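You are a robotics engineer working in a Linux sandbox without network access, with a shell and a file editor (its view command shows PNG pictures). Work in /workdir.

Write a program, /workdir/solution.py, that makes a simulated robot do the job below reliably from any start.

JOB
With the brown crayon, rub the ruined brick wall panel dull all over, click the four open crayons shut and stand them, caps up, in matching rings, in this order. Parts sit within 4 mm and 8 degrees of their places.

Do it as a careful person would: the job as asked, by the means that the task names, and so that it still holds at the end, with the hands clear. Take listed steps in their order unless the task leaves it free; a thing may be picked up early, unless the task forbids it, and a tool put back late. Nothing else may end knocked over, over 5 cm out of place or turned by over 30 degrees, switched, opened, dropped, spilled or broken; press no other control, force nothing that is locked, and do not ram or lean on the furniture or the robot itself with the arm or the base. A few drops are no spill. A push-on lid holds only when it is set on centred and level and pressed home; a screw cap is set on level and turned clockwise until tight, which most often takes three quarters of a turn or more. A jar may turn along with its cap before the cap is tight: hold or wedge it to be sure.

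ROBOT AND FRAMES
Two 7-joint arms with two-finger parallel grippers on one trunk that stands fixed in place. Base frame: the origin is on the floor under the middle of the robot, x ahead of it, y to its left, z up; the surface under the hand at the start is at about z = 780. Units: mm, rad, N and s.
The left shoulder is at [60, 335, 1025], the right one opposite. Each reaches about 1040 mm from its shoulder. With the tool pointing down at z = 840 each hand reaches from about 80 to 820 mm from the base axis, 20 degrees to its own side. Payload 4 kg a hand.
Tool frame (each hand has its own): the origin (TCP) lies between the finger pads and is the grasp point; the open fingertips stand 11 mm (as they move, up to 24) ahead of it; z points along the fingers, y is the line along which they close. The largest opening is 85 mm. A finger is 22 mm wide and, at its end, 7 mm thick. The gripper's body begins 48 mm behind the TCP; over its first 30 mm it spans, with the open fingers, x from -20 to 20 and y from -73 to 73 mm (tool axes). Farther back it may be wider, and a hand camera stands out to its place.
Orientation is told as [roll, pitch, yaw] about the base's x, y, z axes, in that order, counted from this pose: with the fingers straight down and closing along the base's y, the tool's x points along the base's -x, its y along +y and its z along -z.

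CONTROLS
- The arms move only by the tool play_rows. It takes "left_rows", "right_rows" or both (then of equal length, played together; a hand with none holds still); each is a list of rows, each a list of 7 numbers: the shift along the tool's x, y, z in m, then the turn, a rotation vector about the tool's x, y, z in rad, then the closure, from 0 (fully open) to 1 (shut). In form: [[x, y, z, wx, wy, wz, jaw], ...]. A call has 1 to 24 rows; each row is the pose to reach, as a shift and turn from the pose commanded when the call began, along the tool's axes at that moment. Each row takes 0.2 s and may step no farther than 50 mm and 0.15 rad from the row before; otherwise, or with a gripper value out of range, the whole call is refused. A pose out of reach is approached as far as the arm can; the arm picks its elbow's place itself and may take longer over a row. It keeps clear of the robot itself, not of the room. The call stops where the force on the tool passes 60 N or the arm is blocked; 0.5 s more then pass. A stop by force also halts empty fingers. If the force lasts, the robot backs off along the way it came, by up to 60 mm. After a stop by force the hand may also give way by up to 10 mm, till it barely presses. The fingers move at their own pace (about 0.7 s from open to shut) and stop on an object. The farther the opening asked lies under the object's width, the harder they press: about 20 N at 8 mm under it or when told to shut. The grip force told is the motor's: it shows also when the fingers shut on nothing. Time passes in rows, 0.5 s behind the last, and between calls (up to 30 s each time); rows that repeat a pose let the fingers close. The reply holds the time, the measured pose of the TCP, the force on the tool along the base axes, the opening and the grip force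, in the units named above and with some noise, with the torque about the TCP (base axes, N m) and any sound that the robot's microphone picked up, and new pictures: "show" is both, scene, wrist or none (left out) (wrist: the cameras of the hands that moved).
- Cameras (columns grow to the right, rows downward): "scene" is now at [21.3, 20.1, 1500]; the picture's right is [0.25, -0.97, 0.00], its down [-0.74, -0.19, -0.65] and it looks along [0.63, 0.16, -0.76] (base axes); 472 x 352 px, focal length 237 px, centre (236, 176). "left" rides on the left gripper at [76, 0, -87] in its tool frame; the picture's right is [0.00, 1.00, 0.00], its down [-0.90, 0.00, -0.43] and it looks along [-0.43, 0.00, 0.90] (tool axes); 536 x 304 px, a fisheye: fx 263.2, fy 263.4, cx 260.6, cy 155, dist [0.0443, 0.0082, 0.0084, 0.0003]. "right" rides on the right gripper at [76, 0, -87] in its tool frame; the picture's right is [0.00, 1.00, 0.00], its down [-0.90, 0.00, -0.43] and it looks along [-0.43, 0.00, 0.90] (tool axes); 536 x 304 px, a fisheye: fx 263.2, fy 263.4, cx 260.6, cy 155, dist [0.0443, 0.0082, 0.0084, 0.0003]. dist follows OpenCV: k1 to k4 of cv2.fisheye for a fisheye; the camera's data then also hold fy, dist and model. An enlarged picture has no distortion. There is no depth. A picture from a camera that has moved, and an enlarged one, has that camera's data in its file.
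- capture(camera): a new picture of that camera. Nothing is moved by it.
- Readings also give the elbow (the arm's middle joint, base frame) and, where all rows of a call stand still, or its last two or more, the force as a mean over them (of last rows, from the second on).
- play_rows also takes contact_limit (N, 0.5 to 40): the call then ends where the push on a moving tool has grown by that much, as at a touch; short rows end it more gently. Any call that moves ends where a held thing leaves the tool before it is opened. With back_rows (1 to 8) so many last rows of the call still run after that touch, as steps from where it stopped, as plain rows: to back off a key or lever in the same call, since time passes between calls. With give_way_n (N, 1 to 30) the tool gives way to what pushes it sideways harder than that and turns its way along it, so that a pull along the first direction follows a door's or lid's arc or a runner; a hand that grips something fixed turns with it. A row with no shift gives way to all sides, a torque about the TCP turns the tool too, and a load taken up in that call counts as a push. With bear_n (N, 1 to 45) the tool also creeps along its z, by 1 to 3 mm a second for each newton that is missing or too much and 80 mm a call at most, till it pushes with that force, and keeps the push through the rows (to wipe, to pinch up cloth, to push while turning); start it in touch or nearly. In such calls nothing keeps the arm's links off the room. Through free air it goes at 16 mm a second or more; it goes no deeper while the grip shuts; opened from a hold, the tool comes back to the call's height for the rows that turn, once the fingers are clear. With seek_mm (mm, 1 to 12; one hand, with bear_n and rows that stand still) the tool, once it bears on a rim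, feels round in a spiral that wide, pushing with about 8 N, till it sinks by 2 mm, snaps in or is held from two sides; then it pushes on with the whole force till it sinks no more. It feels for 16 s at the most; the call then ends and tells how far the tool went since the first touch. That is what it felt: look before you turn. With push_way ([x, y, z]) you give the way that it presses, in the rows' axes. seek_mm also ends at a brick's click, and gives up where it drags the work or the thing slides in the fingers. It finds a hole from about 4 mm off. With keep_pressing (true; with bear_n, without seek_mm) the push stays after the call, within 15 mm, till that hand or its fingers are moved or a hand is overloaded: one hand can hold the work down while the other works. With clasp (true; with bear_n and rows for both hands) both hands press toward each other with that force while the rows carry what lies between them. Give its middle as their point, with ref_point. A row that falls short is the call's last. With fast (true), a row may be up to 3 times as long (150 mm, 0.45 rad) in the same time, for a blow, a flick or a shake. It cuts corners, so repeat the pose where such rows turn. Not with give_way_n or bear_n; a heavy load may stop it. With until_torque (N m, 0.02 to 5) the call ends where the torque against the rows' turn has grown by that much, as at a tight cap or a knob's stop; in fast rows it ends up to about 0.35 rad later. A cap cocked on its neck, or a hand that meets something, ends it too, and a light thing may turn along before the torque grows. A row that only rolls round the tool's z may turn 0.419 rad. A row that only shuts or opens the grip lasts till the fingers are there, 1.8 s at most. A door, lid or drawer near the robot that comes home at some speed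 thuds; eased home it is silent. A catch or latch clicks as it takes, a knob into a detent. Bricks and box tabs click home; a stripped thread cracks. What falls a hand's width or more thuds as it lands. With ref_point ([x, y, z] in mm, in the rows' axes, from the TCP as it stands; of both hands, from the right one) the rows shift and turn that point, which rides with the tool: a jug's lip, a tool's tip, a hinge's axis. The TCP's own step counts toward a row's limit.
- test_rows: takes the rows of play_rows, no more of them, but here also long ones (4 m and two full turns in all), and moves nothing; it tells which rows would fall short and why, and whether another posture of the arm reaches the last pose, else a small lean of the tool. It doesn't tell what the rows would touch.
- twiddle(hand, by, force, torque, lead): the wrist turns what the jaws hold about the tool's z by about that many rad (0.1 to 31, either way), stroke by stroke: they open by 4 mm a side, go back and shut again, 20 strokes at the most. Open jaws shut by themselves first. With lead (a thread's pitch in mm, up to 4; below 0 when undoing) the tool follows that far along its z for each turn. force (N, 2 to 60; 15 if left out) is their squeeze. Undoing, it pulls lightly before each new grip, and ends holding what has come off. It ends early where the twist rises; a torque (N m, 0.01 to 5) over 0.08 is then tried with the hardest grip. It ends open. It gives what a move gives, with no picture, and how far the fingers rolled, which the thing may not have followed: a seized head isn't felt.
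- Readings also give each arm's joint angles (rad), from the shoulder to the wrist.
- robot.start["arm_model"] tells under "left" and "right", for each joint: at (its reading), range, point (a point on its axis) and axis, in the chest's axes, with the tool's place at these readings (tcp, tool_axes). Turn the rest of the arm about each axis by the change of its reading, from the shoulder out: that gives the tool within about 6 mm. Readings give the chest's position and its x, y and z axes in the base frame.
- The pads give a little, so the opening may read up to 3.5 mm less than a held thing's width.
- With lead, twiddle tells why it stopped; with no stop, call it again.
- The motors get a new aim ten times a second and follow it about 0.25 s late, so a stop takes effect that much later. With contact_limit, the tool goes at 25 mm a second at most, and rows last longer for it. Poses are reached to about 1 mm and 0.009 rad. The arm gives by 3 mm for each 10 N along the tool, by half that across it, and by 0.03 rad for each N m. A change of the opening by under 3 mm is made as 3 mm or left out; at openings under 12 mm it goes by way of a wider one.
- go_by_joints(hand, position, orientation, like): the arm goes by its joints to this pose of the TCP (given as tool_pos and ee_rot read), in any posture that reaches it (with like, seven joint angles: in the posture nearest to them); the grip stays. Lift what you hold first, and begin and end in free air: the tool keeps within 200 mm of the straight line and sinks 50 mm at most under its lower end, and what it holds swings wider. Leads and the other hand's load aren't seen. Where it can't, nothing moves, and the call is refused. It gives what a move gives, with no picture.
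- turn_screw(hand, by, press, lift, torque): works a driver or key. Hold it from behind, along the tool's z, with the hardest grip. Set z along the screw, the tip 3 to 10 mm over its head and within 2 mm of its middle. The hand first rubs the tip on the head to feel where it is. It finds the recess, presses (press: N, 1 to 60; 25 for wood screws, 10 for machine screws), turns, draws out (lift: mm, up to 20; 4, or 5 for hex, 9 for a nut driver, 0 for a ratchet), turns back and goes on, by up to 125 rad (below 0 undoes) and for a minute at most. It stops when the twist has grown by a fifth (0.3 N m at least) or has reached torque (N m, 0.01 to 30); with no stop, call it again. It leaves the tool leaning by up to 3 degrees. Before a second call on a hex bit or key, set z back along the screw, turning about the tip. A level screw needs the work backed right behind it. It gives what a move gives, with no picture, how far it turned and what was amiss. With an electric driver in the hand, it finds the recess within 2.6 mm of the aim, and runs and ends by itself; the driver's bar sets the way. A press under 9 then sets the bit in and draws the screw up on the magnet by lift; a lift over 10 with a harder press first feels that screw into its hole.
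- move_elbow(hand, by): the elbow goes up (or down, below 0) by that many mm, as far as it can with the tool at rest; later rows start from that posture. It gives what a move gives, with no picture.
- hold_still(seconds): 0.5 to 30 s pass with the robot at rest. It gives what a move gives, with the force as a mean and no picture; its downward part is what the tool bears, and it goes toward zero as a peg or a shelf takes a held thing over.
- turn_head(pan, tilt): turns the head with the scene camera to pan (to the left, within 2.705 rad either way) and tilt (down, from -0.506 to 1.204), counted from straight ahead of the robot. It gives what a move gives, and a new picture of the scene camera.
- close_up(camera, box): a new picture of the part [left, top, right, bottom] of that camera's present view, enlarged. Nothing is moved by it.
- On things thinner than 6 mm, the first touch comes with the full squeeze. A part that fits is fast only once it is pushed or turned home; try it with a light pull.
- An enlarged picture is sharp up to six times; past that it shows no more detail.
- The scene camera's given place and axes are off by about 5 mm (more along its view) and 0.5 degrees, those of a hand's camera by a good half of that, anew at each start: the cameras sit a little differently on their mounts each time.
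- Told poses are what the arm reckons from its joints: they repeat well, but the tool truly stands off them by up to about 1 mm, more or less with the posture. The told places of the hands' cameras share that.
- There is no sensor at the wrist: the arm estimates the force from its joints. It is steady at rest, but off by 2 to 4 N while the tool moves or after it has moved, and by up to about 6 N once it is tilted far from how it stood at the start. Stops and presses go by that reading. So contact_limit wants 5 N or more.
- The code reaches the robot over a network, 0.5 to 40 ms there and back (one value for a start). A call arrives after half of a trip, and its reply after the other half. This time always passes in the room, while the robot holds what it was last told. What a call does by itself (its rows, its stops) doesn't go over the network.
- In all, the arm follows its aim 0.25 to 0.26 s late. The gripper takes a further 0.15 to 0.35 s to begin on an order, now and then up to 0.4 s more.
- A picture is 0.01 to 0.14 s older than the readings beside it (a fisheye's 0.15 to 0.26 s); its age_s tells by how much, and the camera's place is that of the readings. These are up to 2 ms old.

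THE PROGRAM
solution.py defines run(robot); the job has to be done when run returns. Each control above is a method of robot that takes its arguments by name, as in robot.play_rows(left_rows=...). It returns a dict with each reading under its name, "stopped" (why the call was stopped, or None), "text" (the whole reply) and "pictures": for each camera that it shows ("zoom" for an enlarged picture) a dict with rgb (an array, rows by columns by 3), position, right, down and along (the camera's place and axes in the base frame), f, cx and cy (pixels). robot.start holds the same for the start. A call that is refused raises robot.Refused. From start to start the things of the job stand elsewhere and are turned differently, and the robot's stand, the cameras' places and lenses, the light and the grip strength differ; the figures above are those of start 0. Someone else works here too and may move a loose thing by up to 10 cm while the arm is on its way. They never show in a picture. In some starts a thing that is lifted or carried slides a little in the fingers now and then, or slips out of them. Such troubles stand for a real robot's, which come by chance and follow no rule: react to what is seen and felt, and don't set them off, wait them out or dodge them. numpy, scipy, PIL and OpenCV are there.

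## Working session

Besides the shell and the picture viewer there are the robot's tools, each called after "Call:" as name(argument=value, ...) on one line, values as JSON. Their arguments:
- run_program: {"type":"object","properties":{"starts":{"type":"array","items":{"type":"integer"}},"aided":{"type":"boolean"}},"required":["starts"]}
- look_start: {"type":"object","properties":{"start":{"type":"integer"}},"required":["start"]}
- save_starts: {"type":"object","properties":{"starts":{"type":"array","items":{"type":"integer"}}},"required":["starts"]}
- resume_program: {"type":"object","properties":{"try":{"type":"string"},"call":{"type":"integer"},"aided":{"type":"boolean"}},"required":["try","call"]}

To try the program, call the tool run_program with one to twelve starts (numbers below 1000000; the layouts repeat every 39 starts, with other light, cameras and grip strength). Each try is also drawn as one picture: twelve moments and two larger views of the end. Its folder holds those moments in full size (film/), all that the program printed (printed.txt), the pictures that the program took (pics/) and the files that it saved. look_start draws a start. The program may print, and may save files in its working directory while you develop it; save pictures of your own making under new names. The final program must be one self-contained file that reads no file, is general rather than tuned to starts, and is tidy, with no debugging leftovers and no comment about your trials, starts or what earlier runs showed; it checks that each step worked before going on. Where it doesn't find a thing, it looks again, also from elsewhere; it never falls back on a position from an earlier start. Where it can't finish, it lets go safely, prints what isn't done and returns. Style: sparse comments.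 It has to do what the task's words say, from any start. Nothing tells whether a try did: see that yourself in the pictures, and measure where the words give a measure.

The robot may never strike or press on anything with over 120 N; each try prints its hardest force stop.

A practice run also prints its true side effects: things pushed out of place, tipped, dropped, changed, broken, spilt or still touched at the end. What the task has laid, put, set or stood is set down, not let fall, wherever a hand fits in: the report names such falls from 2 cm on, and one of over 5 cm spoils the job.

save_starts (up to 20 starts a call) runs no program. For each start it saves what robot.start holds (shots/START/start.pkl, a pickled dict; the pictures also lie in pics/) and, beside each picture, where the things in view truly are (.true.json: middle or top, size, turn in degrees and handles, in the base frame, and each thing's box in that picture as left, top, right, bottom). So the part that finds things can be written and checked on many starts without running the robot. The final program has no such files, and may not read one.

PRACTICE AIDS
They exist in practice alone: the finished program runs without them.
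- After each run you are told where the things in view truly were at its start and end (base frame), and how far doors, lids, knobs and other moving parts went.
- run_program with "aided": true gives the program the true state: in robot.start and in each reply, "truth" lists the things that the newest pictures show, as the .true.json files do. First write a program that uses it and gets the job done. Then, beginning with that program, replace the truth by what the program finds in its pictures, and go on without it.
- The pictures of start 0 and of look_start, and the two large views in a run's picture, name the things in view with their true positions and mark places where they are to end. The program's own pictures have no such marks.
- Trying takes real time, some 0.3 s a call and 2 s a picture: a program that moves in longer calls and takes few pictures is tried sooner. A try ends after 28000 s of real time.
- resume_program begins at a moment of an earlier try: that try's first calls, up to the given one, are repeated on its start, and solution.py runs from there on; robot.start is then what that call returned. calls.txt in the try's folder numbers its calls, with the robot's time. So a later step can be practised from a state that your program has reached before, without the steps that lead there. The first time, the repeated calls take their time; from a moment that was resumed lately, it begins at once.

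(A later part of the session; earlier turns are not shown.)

```bash
cd /workdir; wc -l src/*.py dev/log.py; cat src/a_geometry.py; cat src/b_vision.py
```

```text
  142 src/a_geometry.py
  327 src/b_vision.py
   90 src/c_things.py
  197 src/d_hand.py
  531 src/e_job.py
   69 dev/log.py
 1356 total
"""Rub the brick panel with the brown crayon, cap the four crayons and stand them in their rings."""
import itertools
import math
from dataclasses import dataclass, replace

import cv2
import numpy as np
from scipy.optimize import least_squares
from scipy.spatial.transform import Rotation

X, Y, UP = np.eye(3)
COLOURS = ('brown', 'yellow', 'green', 'red')

# Heights in the base frame and sizes of the things, in mm.
TABLE, MAT = 780.0, 786.0
PANEL_HALF, PANEL_TOP = (73.0, 55.0), MAT + 7
STAND_TOP, RING_PITCH, RING_RADII = MAT + 48, 50.0, (9.3, 17.0)
RADIUS = 7.5
BENCH = (250.0, 870.0, -480.0, 480.0)
KNOB_END, SHOULDER, CAP_HALF = -61.0, 35.5, 20.0

# In the tool's axes, in mm.
FINGERTIP = 23.5
PAD_MIDDLE = np.array([0.0, 0.0, 15.0])
CAMERA = np.array([76.0, 0.0, -87.0])


class Trouble(Exception):
    """A step did not go as it should and has to be tried again."""


def unit(v):
    return np.asarray(v, float) / np.linalg.norm(v)


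def turn(vector):
    return Rotation.from_rotvec(vector).as_matrix()


def level(angle):
    return np.array([math.cos(angle), math.sin(angle), 0.0])


def bearing(v):
    return math.atan2(v[1], v[0])


def flat(v):
    return np.array([v[0], v[1], 0.0])


def apart(a, b):
    return float(np.linalg.norm(np.asarray(a) - b))


def angle_between(a, b):
    return math.acos(np.clip(unit(a) @ unit(b), -1, 1))


def frame(x, toward):
    """Axes with x as given and z as near to toward as it can be."""
    y = unit(np.cross(toward, x))
    return np.column_stack([unit(x), y, np.cross(unit(x), y)])


def pointing_down(yaw):
    return frame(-level(yaw), -UP)


def ramp(v, zero, one):
    return np.clip((v - zero) / (one - zero), 0, 1)


@dataclass
class Rod:
    """A crayon ('open' or 'shut') or a 'cap'; its axis points to the tip or the cap's mouth."""
    colour: str
    kind: str
    centre: np.ndarray
    axis: np.ndarray

    @property
    def name(self):
        return self.colour + (' cap' if self.kind == 'cap' else ' crayon')

    @property
    def span(self):
        if self.kind == 'cap':
            return -CAP_HALF, CAP_HALF
        if self.kind == 'shut':
            return KNOB_END, SHOULDER + 2 * CAP_HALF
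        return KNOB_END, 70.5 if self.colour == 'brown' else 56.5

    @property
    def sections(self):
        """(from, to, radius, tint) along the axis."""
        back, front = self.span
        if self.kind == 'cap':
            return [(back, front, RADIUS, self.colour)]
        body = [(back, -43.0, 7.15, self.colour), (-35.0, SHOULDER, RADIUS, 'white')]
        if self.kind == 'shut':
            return body + [(SHOULDER, front, RADIUS, self.colour)]
        return body + [(42.5, front, 5.2, self.colour)]

    @property
    def upright(self):
        return abs(self.axis[2]) > 0.7

    def at(self, s):
        return self.centre + np.multiply.outer(s, self.axis)

    def points(self, count=2):
        return self.at(np.linspace(*self.span, count))

    def distance(self, other):
        return np.linalg.norm(self.points(20)[:, None] - other.points(20), axis=-1).min()

    def carried(self, R, p):
        return replace(self, centre=R @ self.centre + p, axis=R @ self.axis)

    def hand_pose(self, s, point, axis, fingers):
        """For a rod in the tool's axes: the tool's pose that brings its place s to the point, along axis."""
        R = frame(axis, fingers) @ frame(self.axis, UP).T
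        return point - R @ self.at(s), R


@dataclass
class Panel:
    centre: np.ndarray
    angle: float
    half: tuple = PANEL_HALF

    def at(self, u, v):
        """Point of the top: u runs to the robot's left, v away from the robot."""
        return (self.centre + np.multiply.outer(u, level(self.angle))
                + np.multiply.outer(v, level(self.angle - math.pi / 2)))


@dataclass
class Stand:
    centre: np.ndarray
    rings: dict


# ---------------------------------------------------------------- pictures

class View:
    """A picture together with its camera."""

    def __init__(self, picture, shift=0.0, gains=1.0):
        self.data = picture
        self.rgb = np.float32(np.asarray(picture['rgb']) / 255 * gains)
        self.eye = np.asarray(picture['position'], float) + shift
        self.axes = np.array([picture[k] for k in ('right', 'down', 'along')], float)
        self.tints = {}

    def pixel(self, points):
        return project(self.data, (points - self.eye) @ self.axes.T)

    def sees(self, points, margin=2):
        uv = self.pixel(points)
        return np.all((uv >= margin) & (uv <= np.array(self.rgb.shape[1::-1]) - 1 - margin), -1)

    def sample(self, image, points):
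        uv = self.pixel(points).astype(np.float32)
        count = uv[..., 0].size
        grid = np.resize(uv, (-(-count // 512), 512, 2))
        values = cv2.remap(image, grid, None, cv2.INTER_LINEAR)
        return values.reshape(-1, *image.shape[2:])[:count].reshape(uv.shape[:-1] + image.shape[2:])

    def tint(self, name):
        """How much each pixel is of that colour, from 0 to 1."""
        if not self.tints:
            hue, sat, val = cv2.split(cv2.cvtColor(cv2.GaussianBlur(self.rgb, (0, 0), 0.6), cv2.COLOR_RGB2HSV))
            hue = (hue + 180) % 360 - 180
            lit = ramp(val, 0.04, 0.10)
            dim = ramp(val / np.percentile(val, 97), 0.68, 0.52)
            self.tints = {
                'red': ramp(hue, -15, -5) * ramp(hue, 22, 15) * ramp(sat, 0.50, 0.66) * lit,
                'yellow': ramp(hue, 34, 40) * ramp(hue, 64, 56) * ramp(sat, 0.46, 0.60) * ramp(val, 0.25, 0.4),
                'green': ramp(hue, 55, 65) * ramp(hue, 130, 110) * ramp(sat, 0.25, 0.42) * lit,
                'brown': ramp(hue, 15, 22) * ramp(hue, 50, 42) * ramp(sat, 0.20, 0.36) * dim * lit,
                'white': ramp(sat, 0.30, 0.18) * ramp(val, 0.32, 0.5),
                'brick': ramp(hue, -15, -5) * ramp(hue, 25, 19) * ramp(sat, 0.18, 0.32) * lit,
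                'warm': ramp(hue, -15, -5) * ramp(hue, 62, 52) * ramp(sat, 0.12, 0.34) * lit,
                'dark': ramp(val, 0.5, 0.35) * ramp(sat, 0.4, 0.25),
            }
        return self.tints[name]

    def shade(self, name, points):
        return self.sample(self.tint(name), points)

    def spots(self, name, z, size, area, count):
        """The places at height z, within area, where most of that colour gathers."""
        step = size / 6
        xs, ys = np.arange(area[0], area[1], step), np.arange(area[2], area[3], step)
        grid = np.stack([*np.meshgrid(xs, ys), np.full((len(ys), len(xs)), z)], -1)
        mass = cv2.GaussianBlur(self.shade(name, grid), (0, 0), 2)
        mass -= 0.7 * cv2.GaussianBlur(mass, (0, 0), 7)
        peaks = np.argwhere((mass == cv2.dilate(mass, np.ones((9, 9)))) & (mass > 0.12))
        return [grid[i, j] for i, j in sorted(peaks, key=lambda k: -mass[k[0], k[1]])[:count]]

    def floor(self, point):
        """Height of what a thing at that point lies on: the dark mat, the panel or the table."""
        ring = flat(point) + MAT * UP + np.array([25 * level(a) for a in np.arange(0, 6.28, 0.1)])
        ring = ring[self.sees(ring)]
        if len(ring) and self.shade('brick', ring).mean() > 0.55:
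            return PANEL_TOP
        return MAT if len(ring) and self.shade('dark', ring).mean() > 0.25 else TABLE

    def bare(self, points):
        """Whether nothing but even, light table shows at these points."""
        colours = self.sample(self.rgb, points)
        usual = np.median(colours, axis=0)
        return self.sees(points).all() and usual[0] > 0.35 and np.abs(colours - usual).max() < 0.2


def white_gains(view):
    """Gains that make the grid lines of the mat grey."""
    light = view.rgb.max(2)
    ground = cv2.morphologyEx(light, cv2.MORPH_OPEN, np.ones((9, 9)))
    lines = view.rgb[(ground < 0.35) & (light > ground + 0.15) & (light < 0.95)]
    if len(lines) < 300:
        return 1.0
    return 1 / np.clip(np.median(lines / lines.mean(1, keepdims=True), 0), 0.85, 1.15)


def project(camera, points):
    """Pixels of points given in the camera's axes."""
    x, y, z = np.moveaxis(points, -1, 0)
    if camera.get('model') == 'fisheye':
        r = np.maximum(np.hypot(x, y), 1e-9)
        t = np.arctan2(r, z)
        scale = t * np.polyval([*camera['dist'][::-1], 1], t * t) / r
    else:
        scale = 1 / np.maximum(z, 1.0)
    return np.stack([camera['cx'] + camera['f'] * x * scale,
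                     camera['cy'] + camera.get('fy', camera['f']) * y * scale], -1)


def climb(score, x, steps, rounds=4):
    """Maximise score by coordinate steps that halve from round to round."""
    x, steps = np.array(x, float), np.array(steps, float)
    best = score(x)
    for _ in range(rounds):
        for _ in range(10):
            trials = [x + sign * step for step in np.diag(steps) for sign in (1, -1)]
            scores = [score(t) for t in trials]
            if max(scores) <= best:
                break
            best, x = max(scores), trials[int(np.argmax(scores))]
        steps /= 2
    return best, x


def fit_edges(views, outline, spread, reaches, feature=lambda view: view.rgb):
    """Fit a model's outline to the edges in the views.

    outline(x, view) gives points, outward normals and half-runs along the edge; x starts at zero and
    spread tells how far it may go. Returns x and the share of the outline that lies on an edge.
    """
    x = np.zeros(len(spread))
    for reach in reaches:
        offsets = np.linspace(-reach, reach, 41)
        found = []
        for view in views:
            points, normals, runs = outline(x, view)
            probes = (points[:, None, None] + offsets[:, None, None] * normals[:, None, None]
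                      + np.linspace(-1, 1, 7)[:, None] * runs[:, None, None])
            profile = view.sample(feature(view), probes).mean(2).reshape(len(points), len(offsets), -1)
            rise = np.linalg.norm(profile[:, 4:] - profile[:, :-4], axis=-1) * (1 - 0.5 * (offsets[2:-2] / reach) ** 2)
            rise = cv2.GaussianBlur(rise, (5, 1), 1)
            k = np.clip(rise.argmax(1), 1, rise.shape[1] - 2)
            before, peak, after = (rise[np.arange(len(k)), k + d] for d in (-1, 0, 1))
            bend = np.minimum(before - 2 * peak + after, -1e-6)
            offset = offsets[k + 2] + np.clip((before - after) / (2 * bend), -1, 1) * reach / 20
            weight = np.sqrt(ramp(np.ptp(profile, axis=1).max(1), 0.03, 0.2)) * view.sees(probes).all((1, 2))
            along = view.pixel(points + runs) - view.pixel(points - runs)
            across = along[:, ::-1] * [1, -1] / np.linalg.norm(along, axis=1, keepdims=True)
            per_mm = view.data['f'] / np.linalg.norm(points - view.eye, axis=1, keepdims=True)
            found.append((view, view.pixel(points + offset[:, None] * normals), across / per_mm, weight))

        def misses(x):
            return np.concatenate([((v.pixel(outline(x, v)[0]) - uv) * n).sum(1) for v, uv, n, _ in found])

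        weights = np.concatenate([w for *_, w in found])

        def residuals(x):
            miss = misses(x) / (reach / 8)
            return np.r_[weights * np.sign(miss) * np.sqrt(np.log1p(miss ** 2)), x / spread]

        x = least_squares(residuals, x, x_scale=spread, max_nfev=15).x
    return x, float(np.mean((np.abs(misses(x)) < reach / 3) * (weights > 0.4)))


def finger_shift(view, p, R, gap):
    """Where the hand's camera truly sits, in the tool's axes, from the outline of the open pads."""
    rows = []
    for side in (1, -1):
        face = side * gap / 2
        rows += [([9.2, face + side * d, 9.1], [0.84, 0, 0.54], [0, 0.6, 0]) for d in (1.5, 3, 4.5, 6)]
        rows += [([d, face, 9.8], [0, -side, 0], [1, 0, 0]) for d in (-6, -3, 0, 3, 6)]
        rows += [([-11, face, d], [0, -side, 0], [0, 0, 1]) for d in (3, 0, -3, -6, -9)]
    points, normals, runs = (np.array(column, float) @ R.T for column in zip(*rows))
    points += p

    def contrast(x):
        inner, outer = (view.sample(view.rgb, points - R @ x + d * normals).sum(1) for d in (-0.8, 0.8))
        return np.minimum(outer - inner, 0.6).mean()

    start = max(itertools.product(range(-6, 7), range(-4, 5), (-3, 0, 3)), key=lambda x: contrast(np.array(x)))
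    x, share = fit_edges([view], lambda x, _: (points - R @ (start + x), normals, runs), [4.0] * 3, (2.0, 1.2))
    return start + x, share


# ---------------------------------------------------------------- crayons and caps

def facing(rod, eye):
    """Unit vectors across the rod: toward the eye, and to the side as the eye sees it."""
    side = unit(np.cross(rod.axis, eye - rod.centre))
    return np.cross(side, rod.axis), side


def end_arc(rod, eye, s, way, radius, angles):
    near, side = facing(rod, eye)
    if way * rod.axis @ (eye - rod.at(s)) > 0:
        near = -near
    cos, sin = np.cos(angles)[:, None], np.sin(angles)[:, None]
    return rod.at(s) + radius * (cos * near + sin * side), cos * side - sin * near


def section_scores(view, rod, margin, hidden=(0, 0)):
    """For each section: how much more of its colour shows on it than beside it, apart from a hidden stretch."""
    near, side = facing(rod, view.eye)
    angles = np.linspace(-1.0, 1.0, 6)
    ring = np.cos(angles)[:, None] * near + np.sin(angles)[:, None] * side
    scores = []
    for a, b, radius, tint in rod.sections:
        s = np.linspace(a + 0.7, b - 0.7, 24)
        s = s[(s <= hidden[0]) | (s >= hidden[1])]
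        if len(s) < 2:
            continue
        s = s[np.linspace(0, len(s) - 1, 12).astype(int)]
        flanks = [rod.at(s) + way * (radius + margin) * side for way in (1, -1)]
        for end, way in zip(rod.span, (-1, 1)):
            if end in (a, b) and not hidden[0] < end < hidden[1]:
                flanks += [end_arc(rod, view.eye, end + way * d * margin, way, radius, angles)[0] for d in (0.5, 1)]
        shade = view.shade(tint, np.vstack([*(rod.at(s)[:, None] + radius * ring), *flanks])).reshape(-1, 12).mean(1)
        inner, outer = shade[:6].mean(), (shade[6:].mean() + shade[6:].max()) / 2
        scores.append((tint, inner - (0.2 if tint == 'white' else 1.0) * outer))
    return scores


def likeness(view, rod, margin):
    scores = [score for _, score in section_scores(view, rod, margin)]
    return (np.mean(scores) + min(scores)) / 2


def rod_outline(rod, eye, hidden=(0, 0)):
    """The rod's silhouette and the border of its white barrel, apart from a hidden stretch."""
    near, side = facing(rod, eye)
    s, radius = np.array([(s, r) for a, b, r, _ in rod.sections for s in np.arange(a + 3, b - 2, 2.5)
                          if not hidden[0] < s < hidden[1]]).reshape(-1, 2).T
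    lean = (radius / (near @ (eye - rod.centre)))[:, None]
    parts = [(rod.at(s) + radius[:, None] * (way * side * np.sqrt(1 - lean ** 2) + lean * near),
              np.tile(way * side, (len(s), 1)), np.tile(1.2 * rod.axis, (len(s), 1))) for way in (1, -1)]
    arcs = [(rod.span[0], -1, rod.sections[0][2] - 0.8), (rod.span[1], 1, rod.sections[-1][2] - 0.8)]
    if rod.kind != 'cap':
        arcs.append((rod.sections[1][0], 0, RADIUS))
    if rod.kind == 'shut':
        arcs.append((SHOULDER, 0, RADIUS))
    for s, way, radius in arcs:
        if not hidden[0] < s < hidden[1]:
            points, runs = end_arc(rod, eye, s, way, radius, np.linspace(-0.6, 0.6, 5))
            parts.append((points, np.tile(rod.axis, (5, 1)), 0.7 * runs))
    return [np.vstack(column) for column in zip(*parts)]


def fit_held(held, p, R, views, search=True):
    """Where a rod sits in the fingers of the hand at p, R; the first view is that hand's own."""
    def pinch(rod):
        return (PAD_MIDDLE - rod.centre) @ rod.axis

    def posed(rod, x):
        """x: slide, sink and tip between the pads, then shift and swing across them."""
        sink = np.cross(rod.axis, Y)
        axis = turn((x[2] * Y + x[4] * sink) / 50) @ rod.axis
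        return replace(rod, axis=axis, centre=rod.at(pinch(rod)) + x[1] * sink + x[3] * Y + (x[0] - pinch(rod)) * axis)

    def behind(rod, clear):
        s = pinch(rod)
        return (-99, s + clear) if rod.axis[0] > 0 else (s - clear, 99)

    def hidden(rod, view):
        if view is views[0] and rod.kind != 'cap':
            return pinch(rod) - 12, pinch(rod) + 12
        return behind(rod, 9 if view is views[0] else 12)

    def score(rod, x):
        rod = posed(rod, x)
        scores = [value for view in views for tint, value in section_scores(view, rod.carried(R, p), 1.5, behind(rod, 12))
                  if tint != 'white']
        return np.mean(scores) if scores else 0.0

    held = replace(held, centre=held.centre * [1, 0, 1], axis=unit(held.axis * [1, 0, 1]))
    if search:
        def biased(x):
            return score(held, [*x, 0, 0]) - 0.003 * np.linalg.norm(x * [1, 2, 2])

        starts = sorted(itertools.product(range(-20, 21, 4), (0,), range(-18, 19, 6)), key=lambda x: -biased(np.array(x)))
        _, x = max((climb(biased, x, [2, 2, 2], 3) for x in starts[:3]), key=lambda t: t[0])
        held = posed(held, [*x, 0, 0])
    x, _ = fit_edges(views, lambda x, v: rod_outline(posed(held, x).carried(R, p), v.eye, hidden(held, v)),
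                     [2.0, 1.0, 1.5, 0.7, 0.7], (2.5, 1.2))
    return score(held, x), posed(held, x)


def groove_side(view, cap):
    """Above zero where the picture shows the groove by the end that the axis points to."""
    near, side = facing(cap, view.eye)
    angles = np.linspace(-1.0, 1.0, 15)
    ring = RADIUS * (np.cos(angles)[:, None] * near + np.sin(angles)[:, None] * side)
    depths = []
    for way in (1, -1):
        s = way * np.arange(12.0, 18.6, 0.125)
        light = np.log(view.sample(view.rgb, cap.at(s)[:, None] + ring).sum(-1) + 0.05)
        dip = np.minimum(light[:-16], light[16:]) - light[8:-8]
        depths.append(np.median(dip, axis=1).max())
    return depths[0] - depths[1]


def find_rods(view, area, colour, kind):
    """Likely resting places of that crayon or cap within the area, each with its score."""
    def posed(x, z, upright):
        return Rod(colour, kind, np.array([x[0], x[1], z]), -UP if upright else level(x[2] / 60))

    def sighted(spot, z):
        return spot + (view.eye - spot) * (z - spot[2]) / (view.eye[2] - spot[2])

    marks = [(a + b) / 2 for a, b, _, tint in posed([0] * 3, 0, False).sections if tint == colour]
    angles = np.radians(np.arange(0, 180, 15) if kind == 'cap' else np.arange(0, 360, 6))
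    trials = []
    for spot in view.spots(colour, MAT + RADIUS, 15, area, 14):
        floor = view.floor(spot)
        z = floor + RADIUS
        places = [([*(sighted(spot, z) - mark * level(angle))[:2], 60 * angle], z, False)
                  for angle in angles for mark in marks]
        trials += sorted(((likeness(view, posed(*place), 3.5), place) for place in places), key=lambda t: -t[0])[:2]
        if kind == 'cap':
            place = ([*sighted(spot, floor + CAP_HALF + 6)[:2], 0], floor + CAP_HALF, True)
            trials.append((likeness(view, posed(*place), 3.5), place))
    found = []
    for _, (x, z, upright) in sorted(trials, key=lambda t: -t[0])[:10]:
        _, x = climb(lambda x: likeness(view, posed(x, z, upright), 3.0), x, [4] * 3, 2)
        score, x = climb(lambda x: sum(likeness(view, posed(x, z, upright), m) for m in (0.7, 2)) / 2, x, [1] * 3, 3)
        rod = posed(x, z, upright)
        if kind == 'cap' and not upright:
            score -= max(barrel_beyond(view, rod, way) for way in (1, -1))
            if groove_side(view, rod) < 0:
                rod.axis = -rod.axis
        found.append((score, rod))
    return found


def barrel_beyond(view, cap, way):
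    """Above zero where a would-be cap runs on into a white barrel with a coloured far end."""
    white = view.shade('white', cap.at(way * np.linspace(28, 70, 15)) + RADIUS * UP).mean()
    far = view.shade(cap.colour, cap.at(way * np.linspace(75, 120, 15)) + RADIUS * UP).mean()
    return ramp(white, 0.5, 0.75) * ramp(far, 0.05, 0.2)
```

```bash
cd /workdir; cat src/c_things.py; cat src/d_hand.py
```

```text
# ---------------------------------------------------------------- panel and stand

def panel_outline(panel, eye):
    """Silhouette of the panel: the foot of the sides that face the eye, else the edge of the top."""
    parts = []
    t = np.linspace(-0.85, 0.85, 14)
    for u, v in ((1, 0), (-1, 0), (0, 1), (0, -1)):
        points = panel.at(panel.half[0] * (u + t * abs(v)), panel.half[1] * (v + t * abs(u)))
        normal = panel.at(u, v) - panel.centre
        if normal @ (eye - points[0]) > 0:
            points[:, 2] = MAT
        parts.append((points, np.tile(normal, (len(t), 1)), np.tile(3 * np.cross(UP, normal), (len(t), 1))))
    return [np.vstack(column) for column in zip(*parts)]


def panel_likeness(view, panel, margin):
    u, v = np.meshgrid(*(np.linspace(-h + 3, h - 3, 13) for h in panel.half))
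    points, normals, _ = panel_outline(panel, view.eye)
    inner, outer = (view.shade('warm', points + d * normals).mean() for d in (-margin, margin))
    return min(1.0, view.shade('brick', panel.at(u, v)).mean() / 0.45) * (inner - outer)


def shifted(panel, x):
    return replace(panel, centre=panel.centre + [x[0], x[1], 0], angle=panel.angle + x[2] / 80)


def fit_panel(view, panel):
    panel = shifted(panel, climb(lambda x: panel_likeness(view, shifted(panel, x), 4), [0] * 3, [4] * 3, 2)[1])
    x, _ = fit_edges([view], lambda x, _: panel_outline(shifted(panel, x), view.eye), [5.0] * 3, (5, 3),
                     lambda v: v.tint('warm'))
    panel = shifted(panel, x)
    return panel_likeness(view, panel, 3), panel


def find_panel(view, area):
    found = []
    for spot in view.spots('brick', PANEL_TOP, 90, area, 3):
        start = Panel(spot, 0.0)
        _, x = max((climb(lambda x: panel_likeness(view, shifted(start, x), 12), [0, 0, 80 * angle], [12] * 3, 2)
                    for angle in np.radians(np.arange(0, 180, 20))), key=lambda t: t[0])
        score, panel = fit_panel(view, shifted(start, x))
        quarters = round(panel.angle / (math.pi / 2)) - 1
        half = PANEL_HALF[::-1] if quarters % 2 else PANEL_HALF
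        found.append((score, Panel(panel.centre, panel.angle - quarters * math.pi / 2, half)))
    return found


def ring_outline(centres, radius=RING_RADII[1]):
    normals = np.array([level(a) for a in np.linspace(0, 2 * math.pi, 32, endpoint=False)] * len(centres))
    return np.repeat(centres, 32, 0) + radius * normals, normals, np.cross(UP, normals)


def ring_likeness(view, centre, colour):
    on, off = (ring_outline([centre], r)[0] for r in (13.0, 20.5))
    if colour != 'brown':
        return view.shade(colour, on).mean() - view.shade(colour, off).mean()
    dark, light = (view.sample(view.rgb, points).max(1) for points in (on, off))
    return ramp(dark / (light + 0.01), 0.9, 0.65).mean()


def find_stand(view, area):
    def corners(x):
        reach = RING_PITCH / math.sqrt(2)
        return np.array([[x[0], x[1], STAND_TOP] + reach * level(x[2] / 35 + k * math.pi / 2) for k in range(4)])

    def score(x, order):
        return np.mean([ring_likeness(view, centre, colour) for centre, colour in zip(corners(x), order)])

    trials = []
    for spot in view.spots('green', STAND_TOP, 45, area, 4):
        _, (gx, gy) = climb(lambda x: ring_likeness(view, [*x, STAND_TOP], 'green'), spot[:2], [6, 6], 3)
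        for angle in np.radians(np.arange(0, 360, 10)):
            x = [*([gx, gy] - RING_PITCH / math.sqrt(2) * level(angle)[:2]), 35 * angle]
            for rest in itertools.permutations(('brown', 'yellow', 'red')):
                trials.append((score(x, ('green', *rest)), x, ('green', *rest)))
    if not trials:
        return []
    _, x, order = max(trials, key=lambda t: t[0])
    _, x = climb(lambda x: score(x, order), x, [2, 2, 2], 2)
    x += fit_edges([view], lambda d, _: ring_outline(corners(x + d)), [4.0] * 3, (4, 2.5))[0]
    return [(score(x, order), Stand(corners(x).mean(0), dict(zip(order, corners(x)))))]


def fit_ring(view, centre, colour):
    _, x = climb(lambda x: ring_likeness(view, centre + [*x, 0], colour) - 0.004 * np.hypot(*x), [0, 0], [3, 3], 2)
    centre = centre + [*x, 0]
    x, _ = fit_edges([view], lambda x, _: ring_outline([centre + x]), [3.0, 3.0, 0.7], (4, 2.5))
    return ring_likeness(view, centre + x, colour), centre + x


# ---------------------------------------------------------------- one arm

def straight(start, end, step=35.0):
    """Poses from start (left out) to end, in steps that a row may take."""
    (p, R), (q, S) = start, end
    twist = Rotation.from_matrix(R.T @ S).as_rotvec()
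    n = max(1, math.ceil(apart(p, q) / step), math.ceil(np.linalg.norm(twist) / 0.12))
    return [(p + (q - p) * k / n, R @ turn(twist * k / n)) for k in range(1, n + 1)]


def yaw_and_lean(R):
    cross = np.cross(-UP, R[:, 2])
    lean = cross * angle_between(-UP, R[:, 2]) / max(np.linalg.norm(cross), 1e-9)
    return bearing(-turn(-lean) @ R[:, 0]), lean


class Hand:
    def __init__(self, job, name):
        self.job, self.name = job, name
        self.side = 1 if name == 'left' else -1
        self.shoulder = np.array([60.0, 335.0 * self.side, 1025.0])
        self.jaw = 0.0
        self.held = None
        self.camera_shift, self.gains = np.zeros(3), 1.0

    def reading(self, key):
        return np.array(self.job.readings[f'{self.name}_{key}'], float)

    @property
    def pos(self):
        return self.reading('tool_pos')

    @property
    def rot(self):
        return Rotation.from_euler('xyz', self.reading('ee_rot')).as_matrix() @ pointing_down(0)

    @property
    def pose(self):
        return self.pos, self.rot

    @property
    def gap(self):
        return float(self.reading('finger_gap'))

    @property
    def rod(self):
        """What the hand holds, in the base frame."""
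        return self.held.carried(self.rot, self.pos)

    def rows(self, poses):
        p, R = self.pose
        return {self.name + '_rows': [
            [float(v) for v in (*(R.T @ (q - p) / 1000), *Rotation.from_matrix(R.T @ S).as_rotvec(), self.jaw)]
            for q, S in poses]}

    def play(self, poses, **options):
        for k in range(0, len(poses), 24):
            part = poses[k:k + 24]
            reply = self.job.call('play_rows', **self.rows(part), **options)
            self.job.check_holds()
            if reply['stopped'] and 'contact_limit' in options:
                break
            strayed = apart(self.pos, part[-1][0]) > 12 or np.trace(self.rot.T @ part[-1][1]) < 2.99
            if reply['stopped'] or (strayed and not options):
                raise Trouble(f'the {self.name} hand did not get there: {reply["stopped"] or "it fell short"}')
        return reply

    def move(self, p, R=None, step=25.0):
        path = straight(self.pose, (p, self.rot if R is None else R), step)
        self.play(path + path[-1:])

    def lift(self, height):
        """Straight up, also out of a push, during which the hand's aim lies deeper than the hand."""
        self.play(straight(self.pose, (self.pos + height * UP, self.rot), 12.0), show='none')

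    def settle(self, p, R, within=0.5):
        for _ in range(3):
            self.move(p, R, 10.0)
            if apart(self.pos, p) < within:
                break

    def feel(self, p, R, limit=5.0):
        """Go toward p until the hand meets something. Returns the reply; 'stopped' tells a touch."""
        return self.play(straight(self.pose, (p, R), 4.0), contact_limit=limit)

    def bear(self, poses, force, **options):
        return self.play(poses, bear_n=force, push_way=[float(v) for v in self.rot.T @ -UP], **options)

    def set_gap(self, gap):
        self.jaw = 1 - gap / 85
        self.play([self.pose] * 2)

    def windup(self, p, R):
        """How far the hand is turned from the end of the last joint's range, where the camera faces the shoulder."""
        outward = bearing(p - 300 * R[:, 2] - self.shoulder)
        return (self.side * (yaw_and_lean(R)[0] - outward) + 0.3) % (2 * math.pi) - 0.3

    def hull(self):
        """Spheres (x, y, z, radius) around the hand and what it holds."""
        half = max(self.gap, 85 * (1 - self.jaw)) / 2
        spheres = [(0, way * (half + y), z, r) for way in (1, -1) for y, z, r in ((3, 12, 13), (12, -30, 22))]
        spheres += [(0, 0, z, 50) for z in (-95, -160, -230, -300)] + [(*(CAMERA + y * Y), 28) for y in (-30, 30)]
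        if self.held:
            spheres += [(*point, RADIUS) for point in self.held.points(6)]
        return np.array(spheres, float)

    def clear_height(self, p, R, hull):
        """The lowest height at which the hand, turned so, passes over everything at p."""
        offsets = hull[:, :3] @ R.T
        floor = np.full(len(hull), MAT + 26)
        for centre, radius, top in self.job.obstacles():
            near = np.linalg.norm((p + offsets - centre)[:, :2], axis=1) < radius + hull[:, 3] + 15
            floor[near] = np.maximum(floor[near], top + 14)
        return (floor + hull[:, 3] - offsets[:, 2]).max()

    def route(self, p, R):
        """Corners of a way to p, R that passes over everything and turns the wrist within its range."""
        start, S = self.pose
        (yaw0, lean0), (yaw1, lean1) = yaw_and_lean(S), yaw_and_lean(R)
        wound = self.windup(start, S)
        wound += 2 * math.pi * round((math.pi - self.reading('joint angles')[6] - wound) / (2 * math.pi))
        yaw1 += 2 * math.pi * round((self.side * (self.windup(p, R) - wound) - (yaw1 - yaw0)) / (2 * math.pi))
        hull, way = self.hull(), []
        for t in np.linspace(0, 1, 25):
            q = start + t * (p - start)
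            Q = turn(lean0 + t * (lean1 - lean0)) @ pointing_down(yaw0 + t * (yaw1 - yaw0))
            way.append((q, Q, self.clear_height(q, Q, hull)))
        top = max(z for *_, z in way)
        ends = np.linspace(max(top, start[2]), max(top, p[2]), len(way))
        return [(flat(q) + z * UP, Q) for (q, Q, _), z in zip(way, ends)][::3] + [(p, R)]

    def reaches(self, *poses):
        if any(apart(p - 300 * R[:, 2], self.shoulder) > 830 for p, R in poses):
            return False
        reply = self.job.call('test_rows', **self.rows(self.route(*poses[0]) + list(poses[1:])))
        return 'every row is in reach' in reply['text'].lower()

    def travel(self, p, R):
        up, *over, down = self.route(p, R)
        path = straight(self.pose, up, 20.0) + [up]
        for pose in over:
            path += straight(path[-1], pose)
        self.play(path + path[-1:] + straight(path[-1], down, 20.0) + [down])

    def rest(self):
        """Out of the other hand's way."""
        if self.pos[1] * self.side < 290 or self.pos[0] > 420:
            p, R = np.array([370.0, 340.0 * self.side, 0.0]), pointing_down(self.side)
            self.travel(p + UP * (self.clear_height(p, R, self.hull()) if self.held else 930.0), R)

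    def unwind(self):
        """Go by the joints to an easy posture, high up and to the side."""
        like = [0.0, 0.0, 0.0, 1.55, 0.0, 1.6, 2.1]
        p, yaw = [400.0, 340.0 * self.side, 1080.0], float(self.side)
        try:
            self.job.call('go_by_joints', hand=self.name, position=p, orientation=[0.0, 0.0, yaw], like=like)
        except Trouble:
            self.travel(np.array(p), pointing_down(yaw))

    def view(self, points=None, margin=20.0):
        """A picture of the hand's camera: all of it, or enlarged around these points."""
        if points is None:
            picture = self.job.call('capture', camera=self.name)['pictures'][self.name]
        else:
            lens = self.job.robot.start['pictures'][self.name]
            size = np.array(lens['rgb'].shape[1::-1])
            axes = np.array([[0, 1, 0], [-0.903, 0, -0.431], [-0.431, 0, 0.903]])
            seen = ((np.reshape(points, (-1, 3)) - self.pos) @ self.rot - CAMERA - self.camera_shift) @ axes.T
            uv = project(lens, seen)
            half = min(np.ptp(uv, axis=0).max() / 2 + margin * lens['f'] / np.linalg.norm(seen, axis=1).min(), size[1] / 2)
            middle = np.clip((uv.min(0) + uv.max(0)) / 2, half, size - half)
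            box = [int(v) for v in (*(middle - half), *(middle + half))]
            picture = self.job.call('close_up', camera=self.name, box=box)['pictures']['zoom']
        return View(picture, self.rot @ self.camera_shift, self.gains)

    def hover(self, point, R, distance=200.0):
        """The pose from which the camera has the point well in view."""
        return point - R @ (CAMERA + distance * np.array([-0.35, 0, 0.937])), R

    def calibrate(self):
        for x, y in ((305, 150), (320, 250), (350, 60), (280, 200)):
            self.travel(np.array([x, y * self.side, 880.0]), pointing_down(0.15 * self.side))
            p, R = self.pose
            view = self.view(p + np.array([[11, 48, 11], [-11, -48, -12]]) @ R.T, 10)
            shift, share = finger_shift(view, p, R, self.gap)
            if share > 0.7:
                self.camera_shift = shift
                return

    def inspect(self, views=(), search=True):
        """Measure anew how the rod sits in the fingers; the first view has to be this hand's own."""
        score, held = fit_held(self.held, *self.pose, views or [self.view(self.rod.points(), 22)], search)
        if score > 0.25:
            self.held = held
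        return score > 0.25
```

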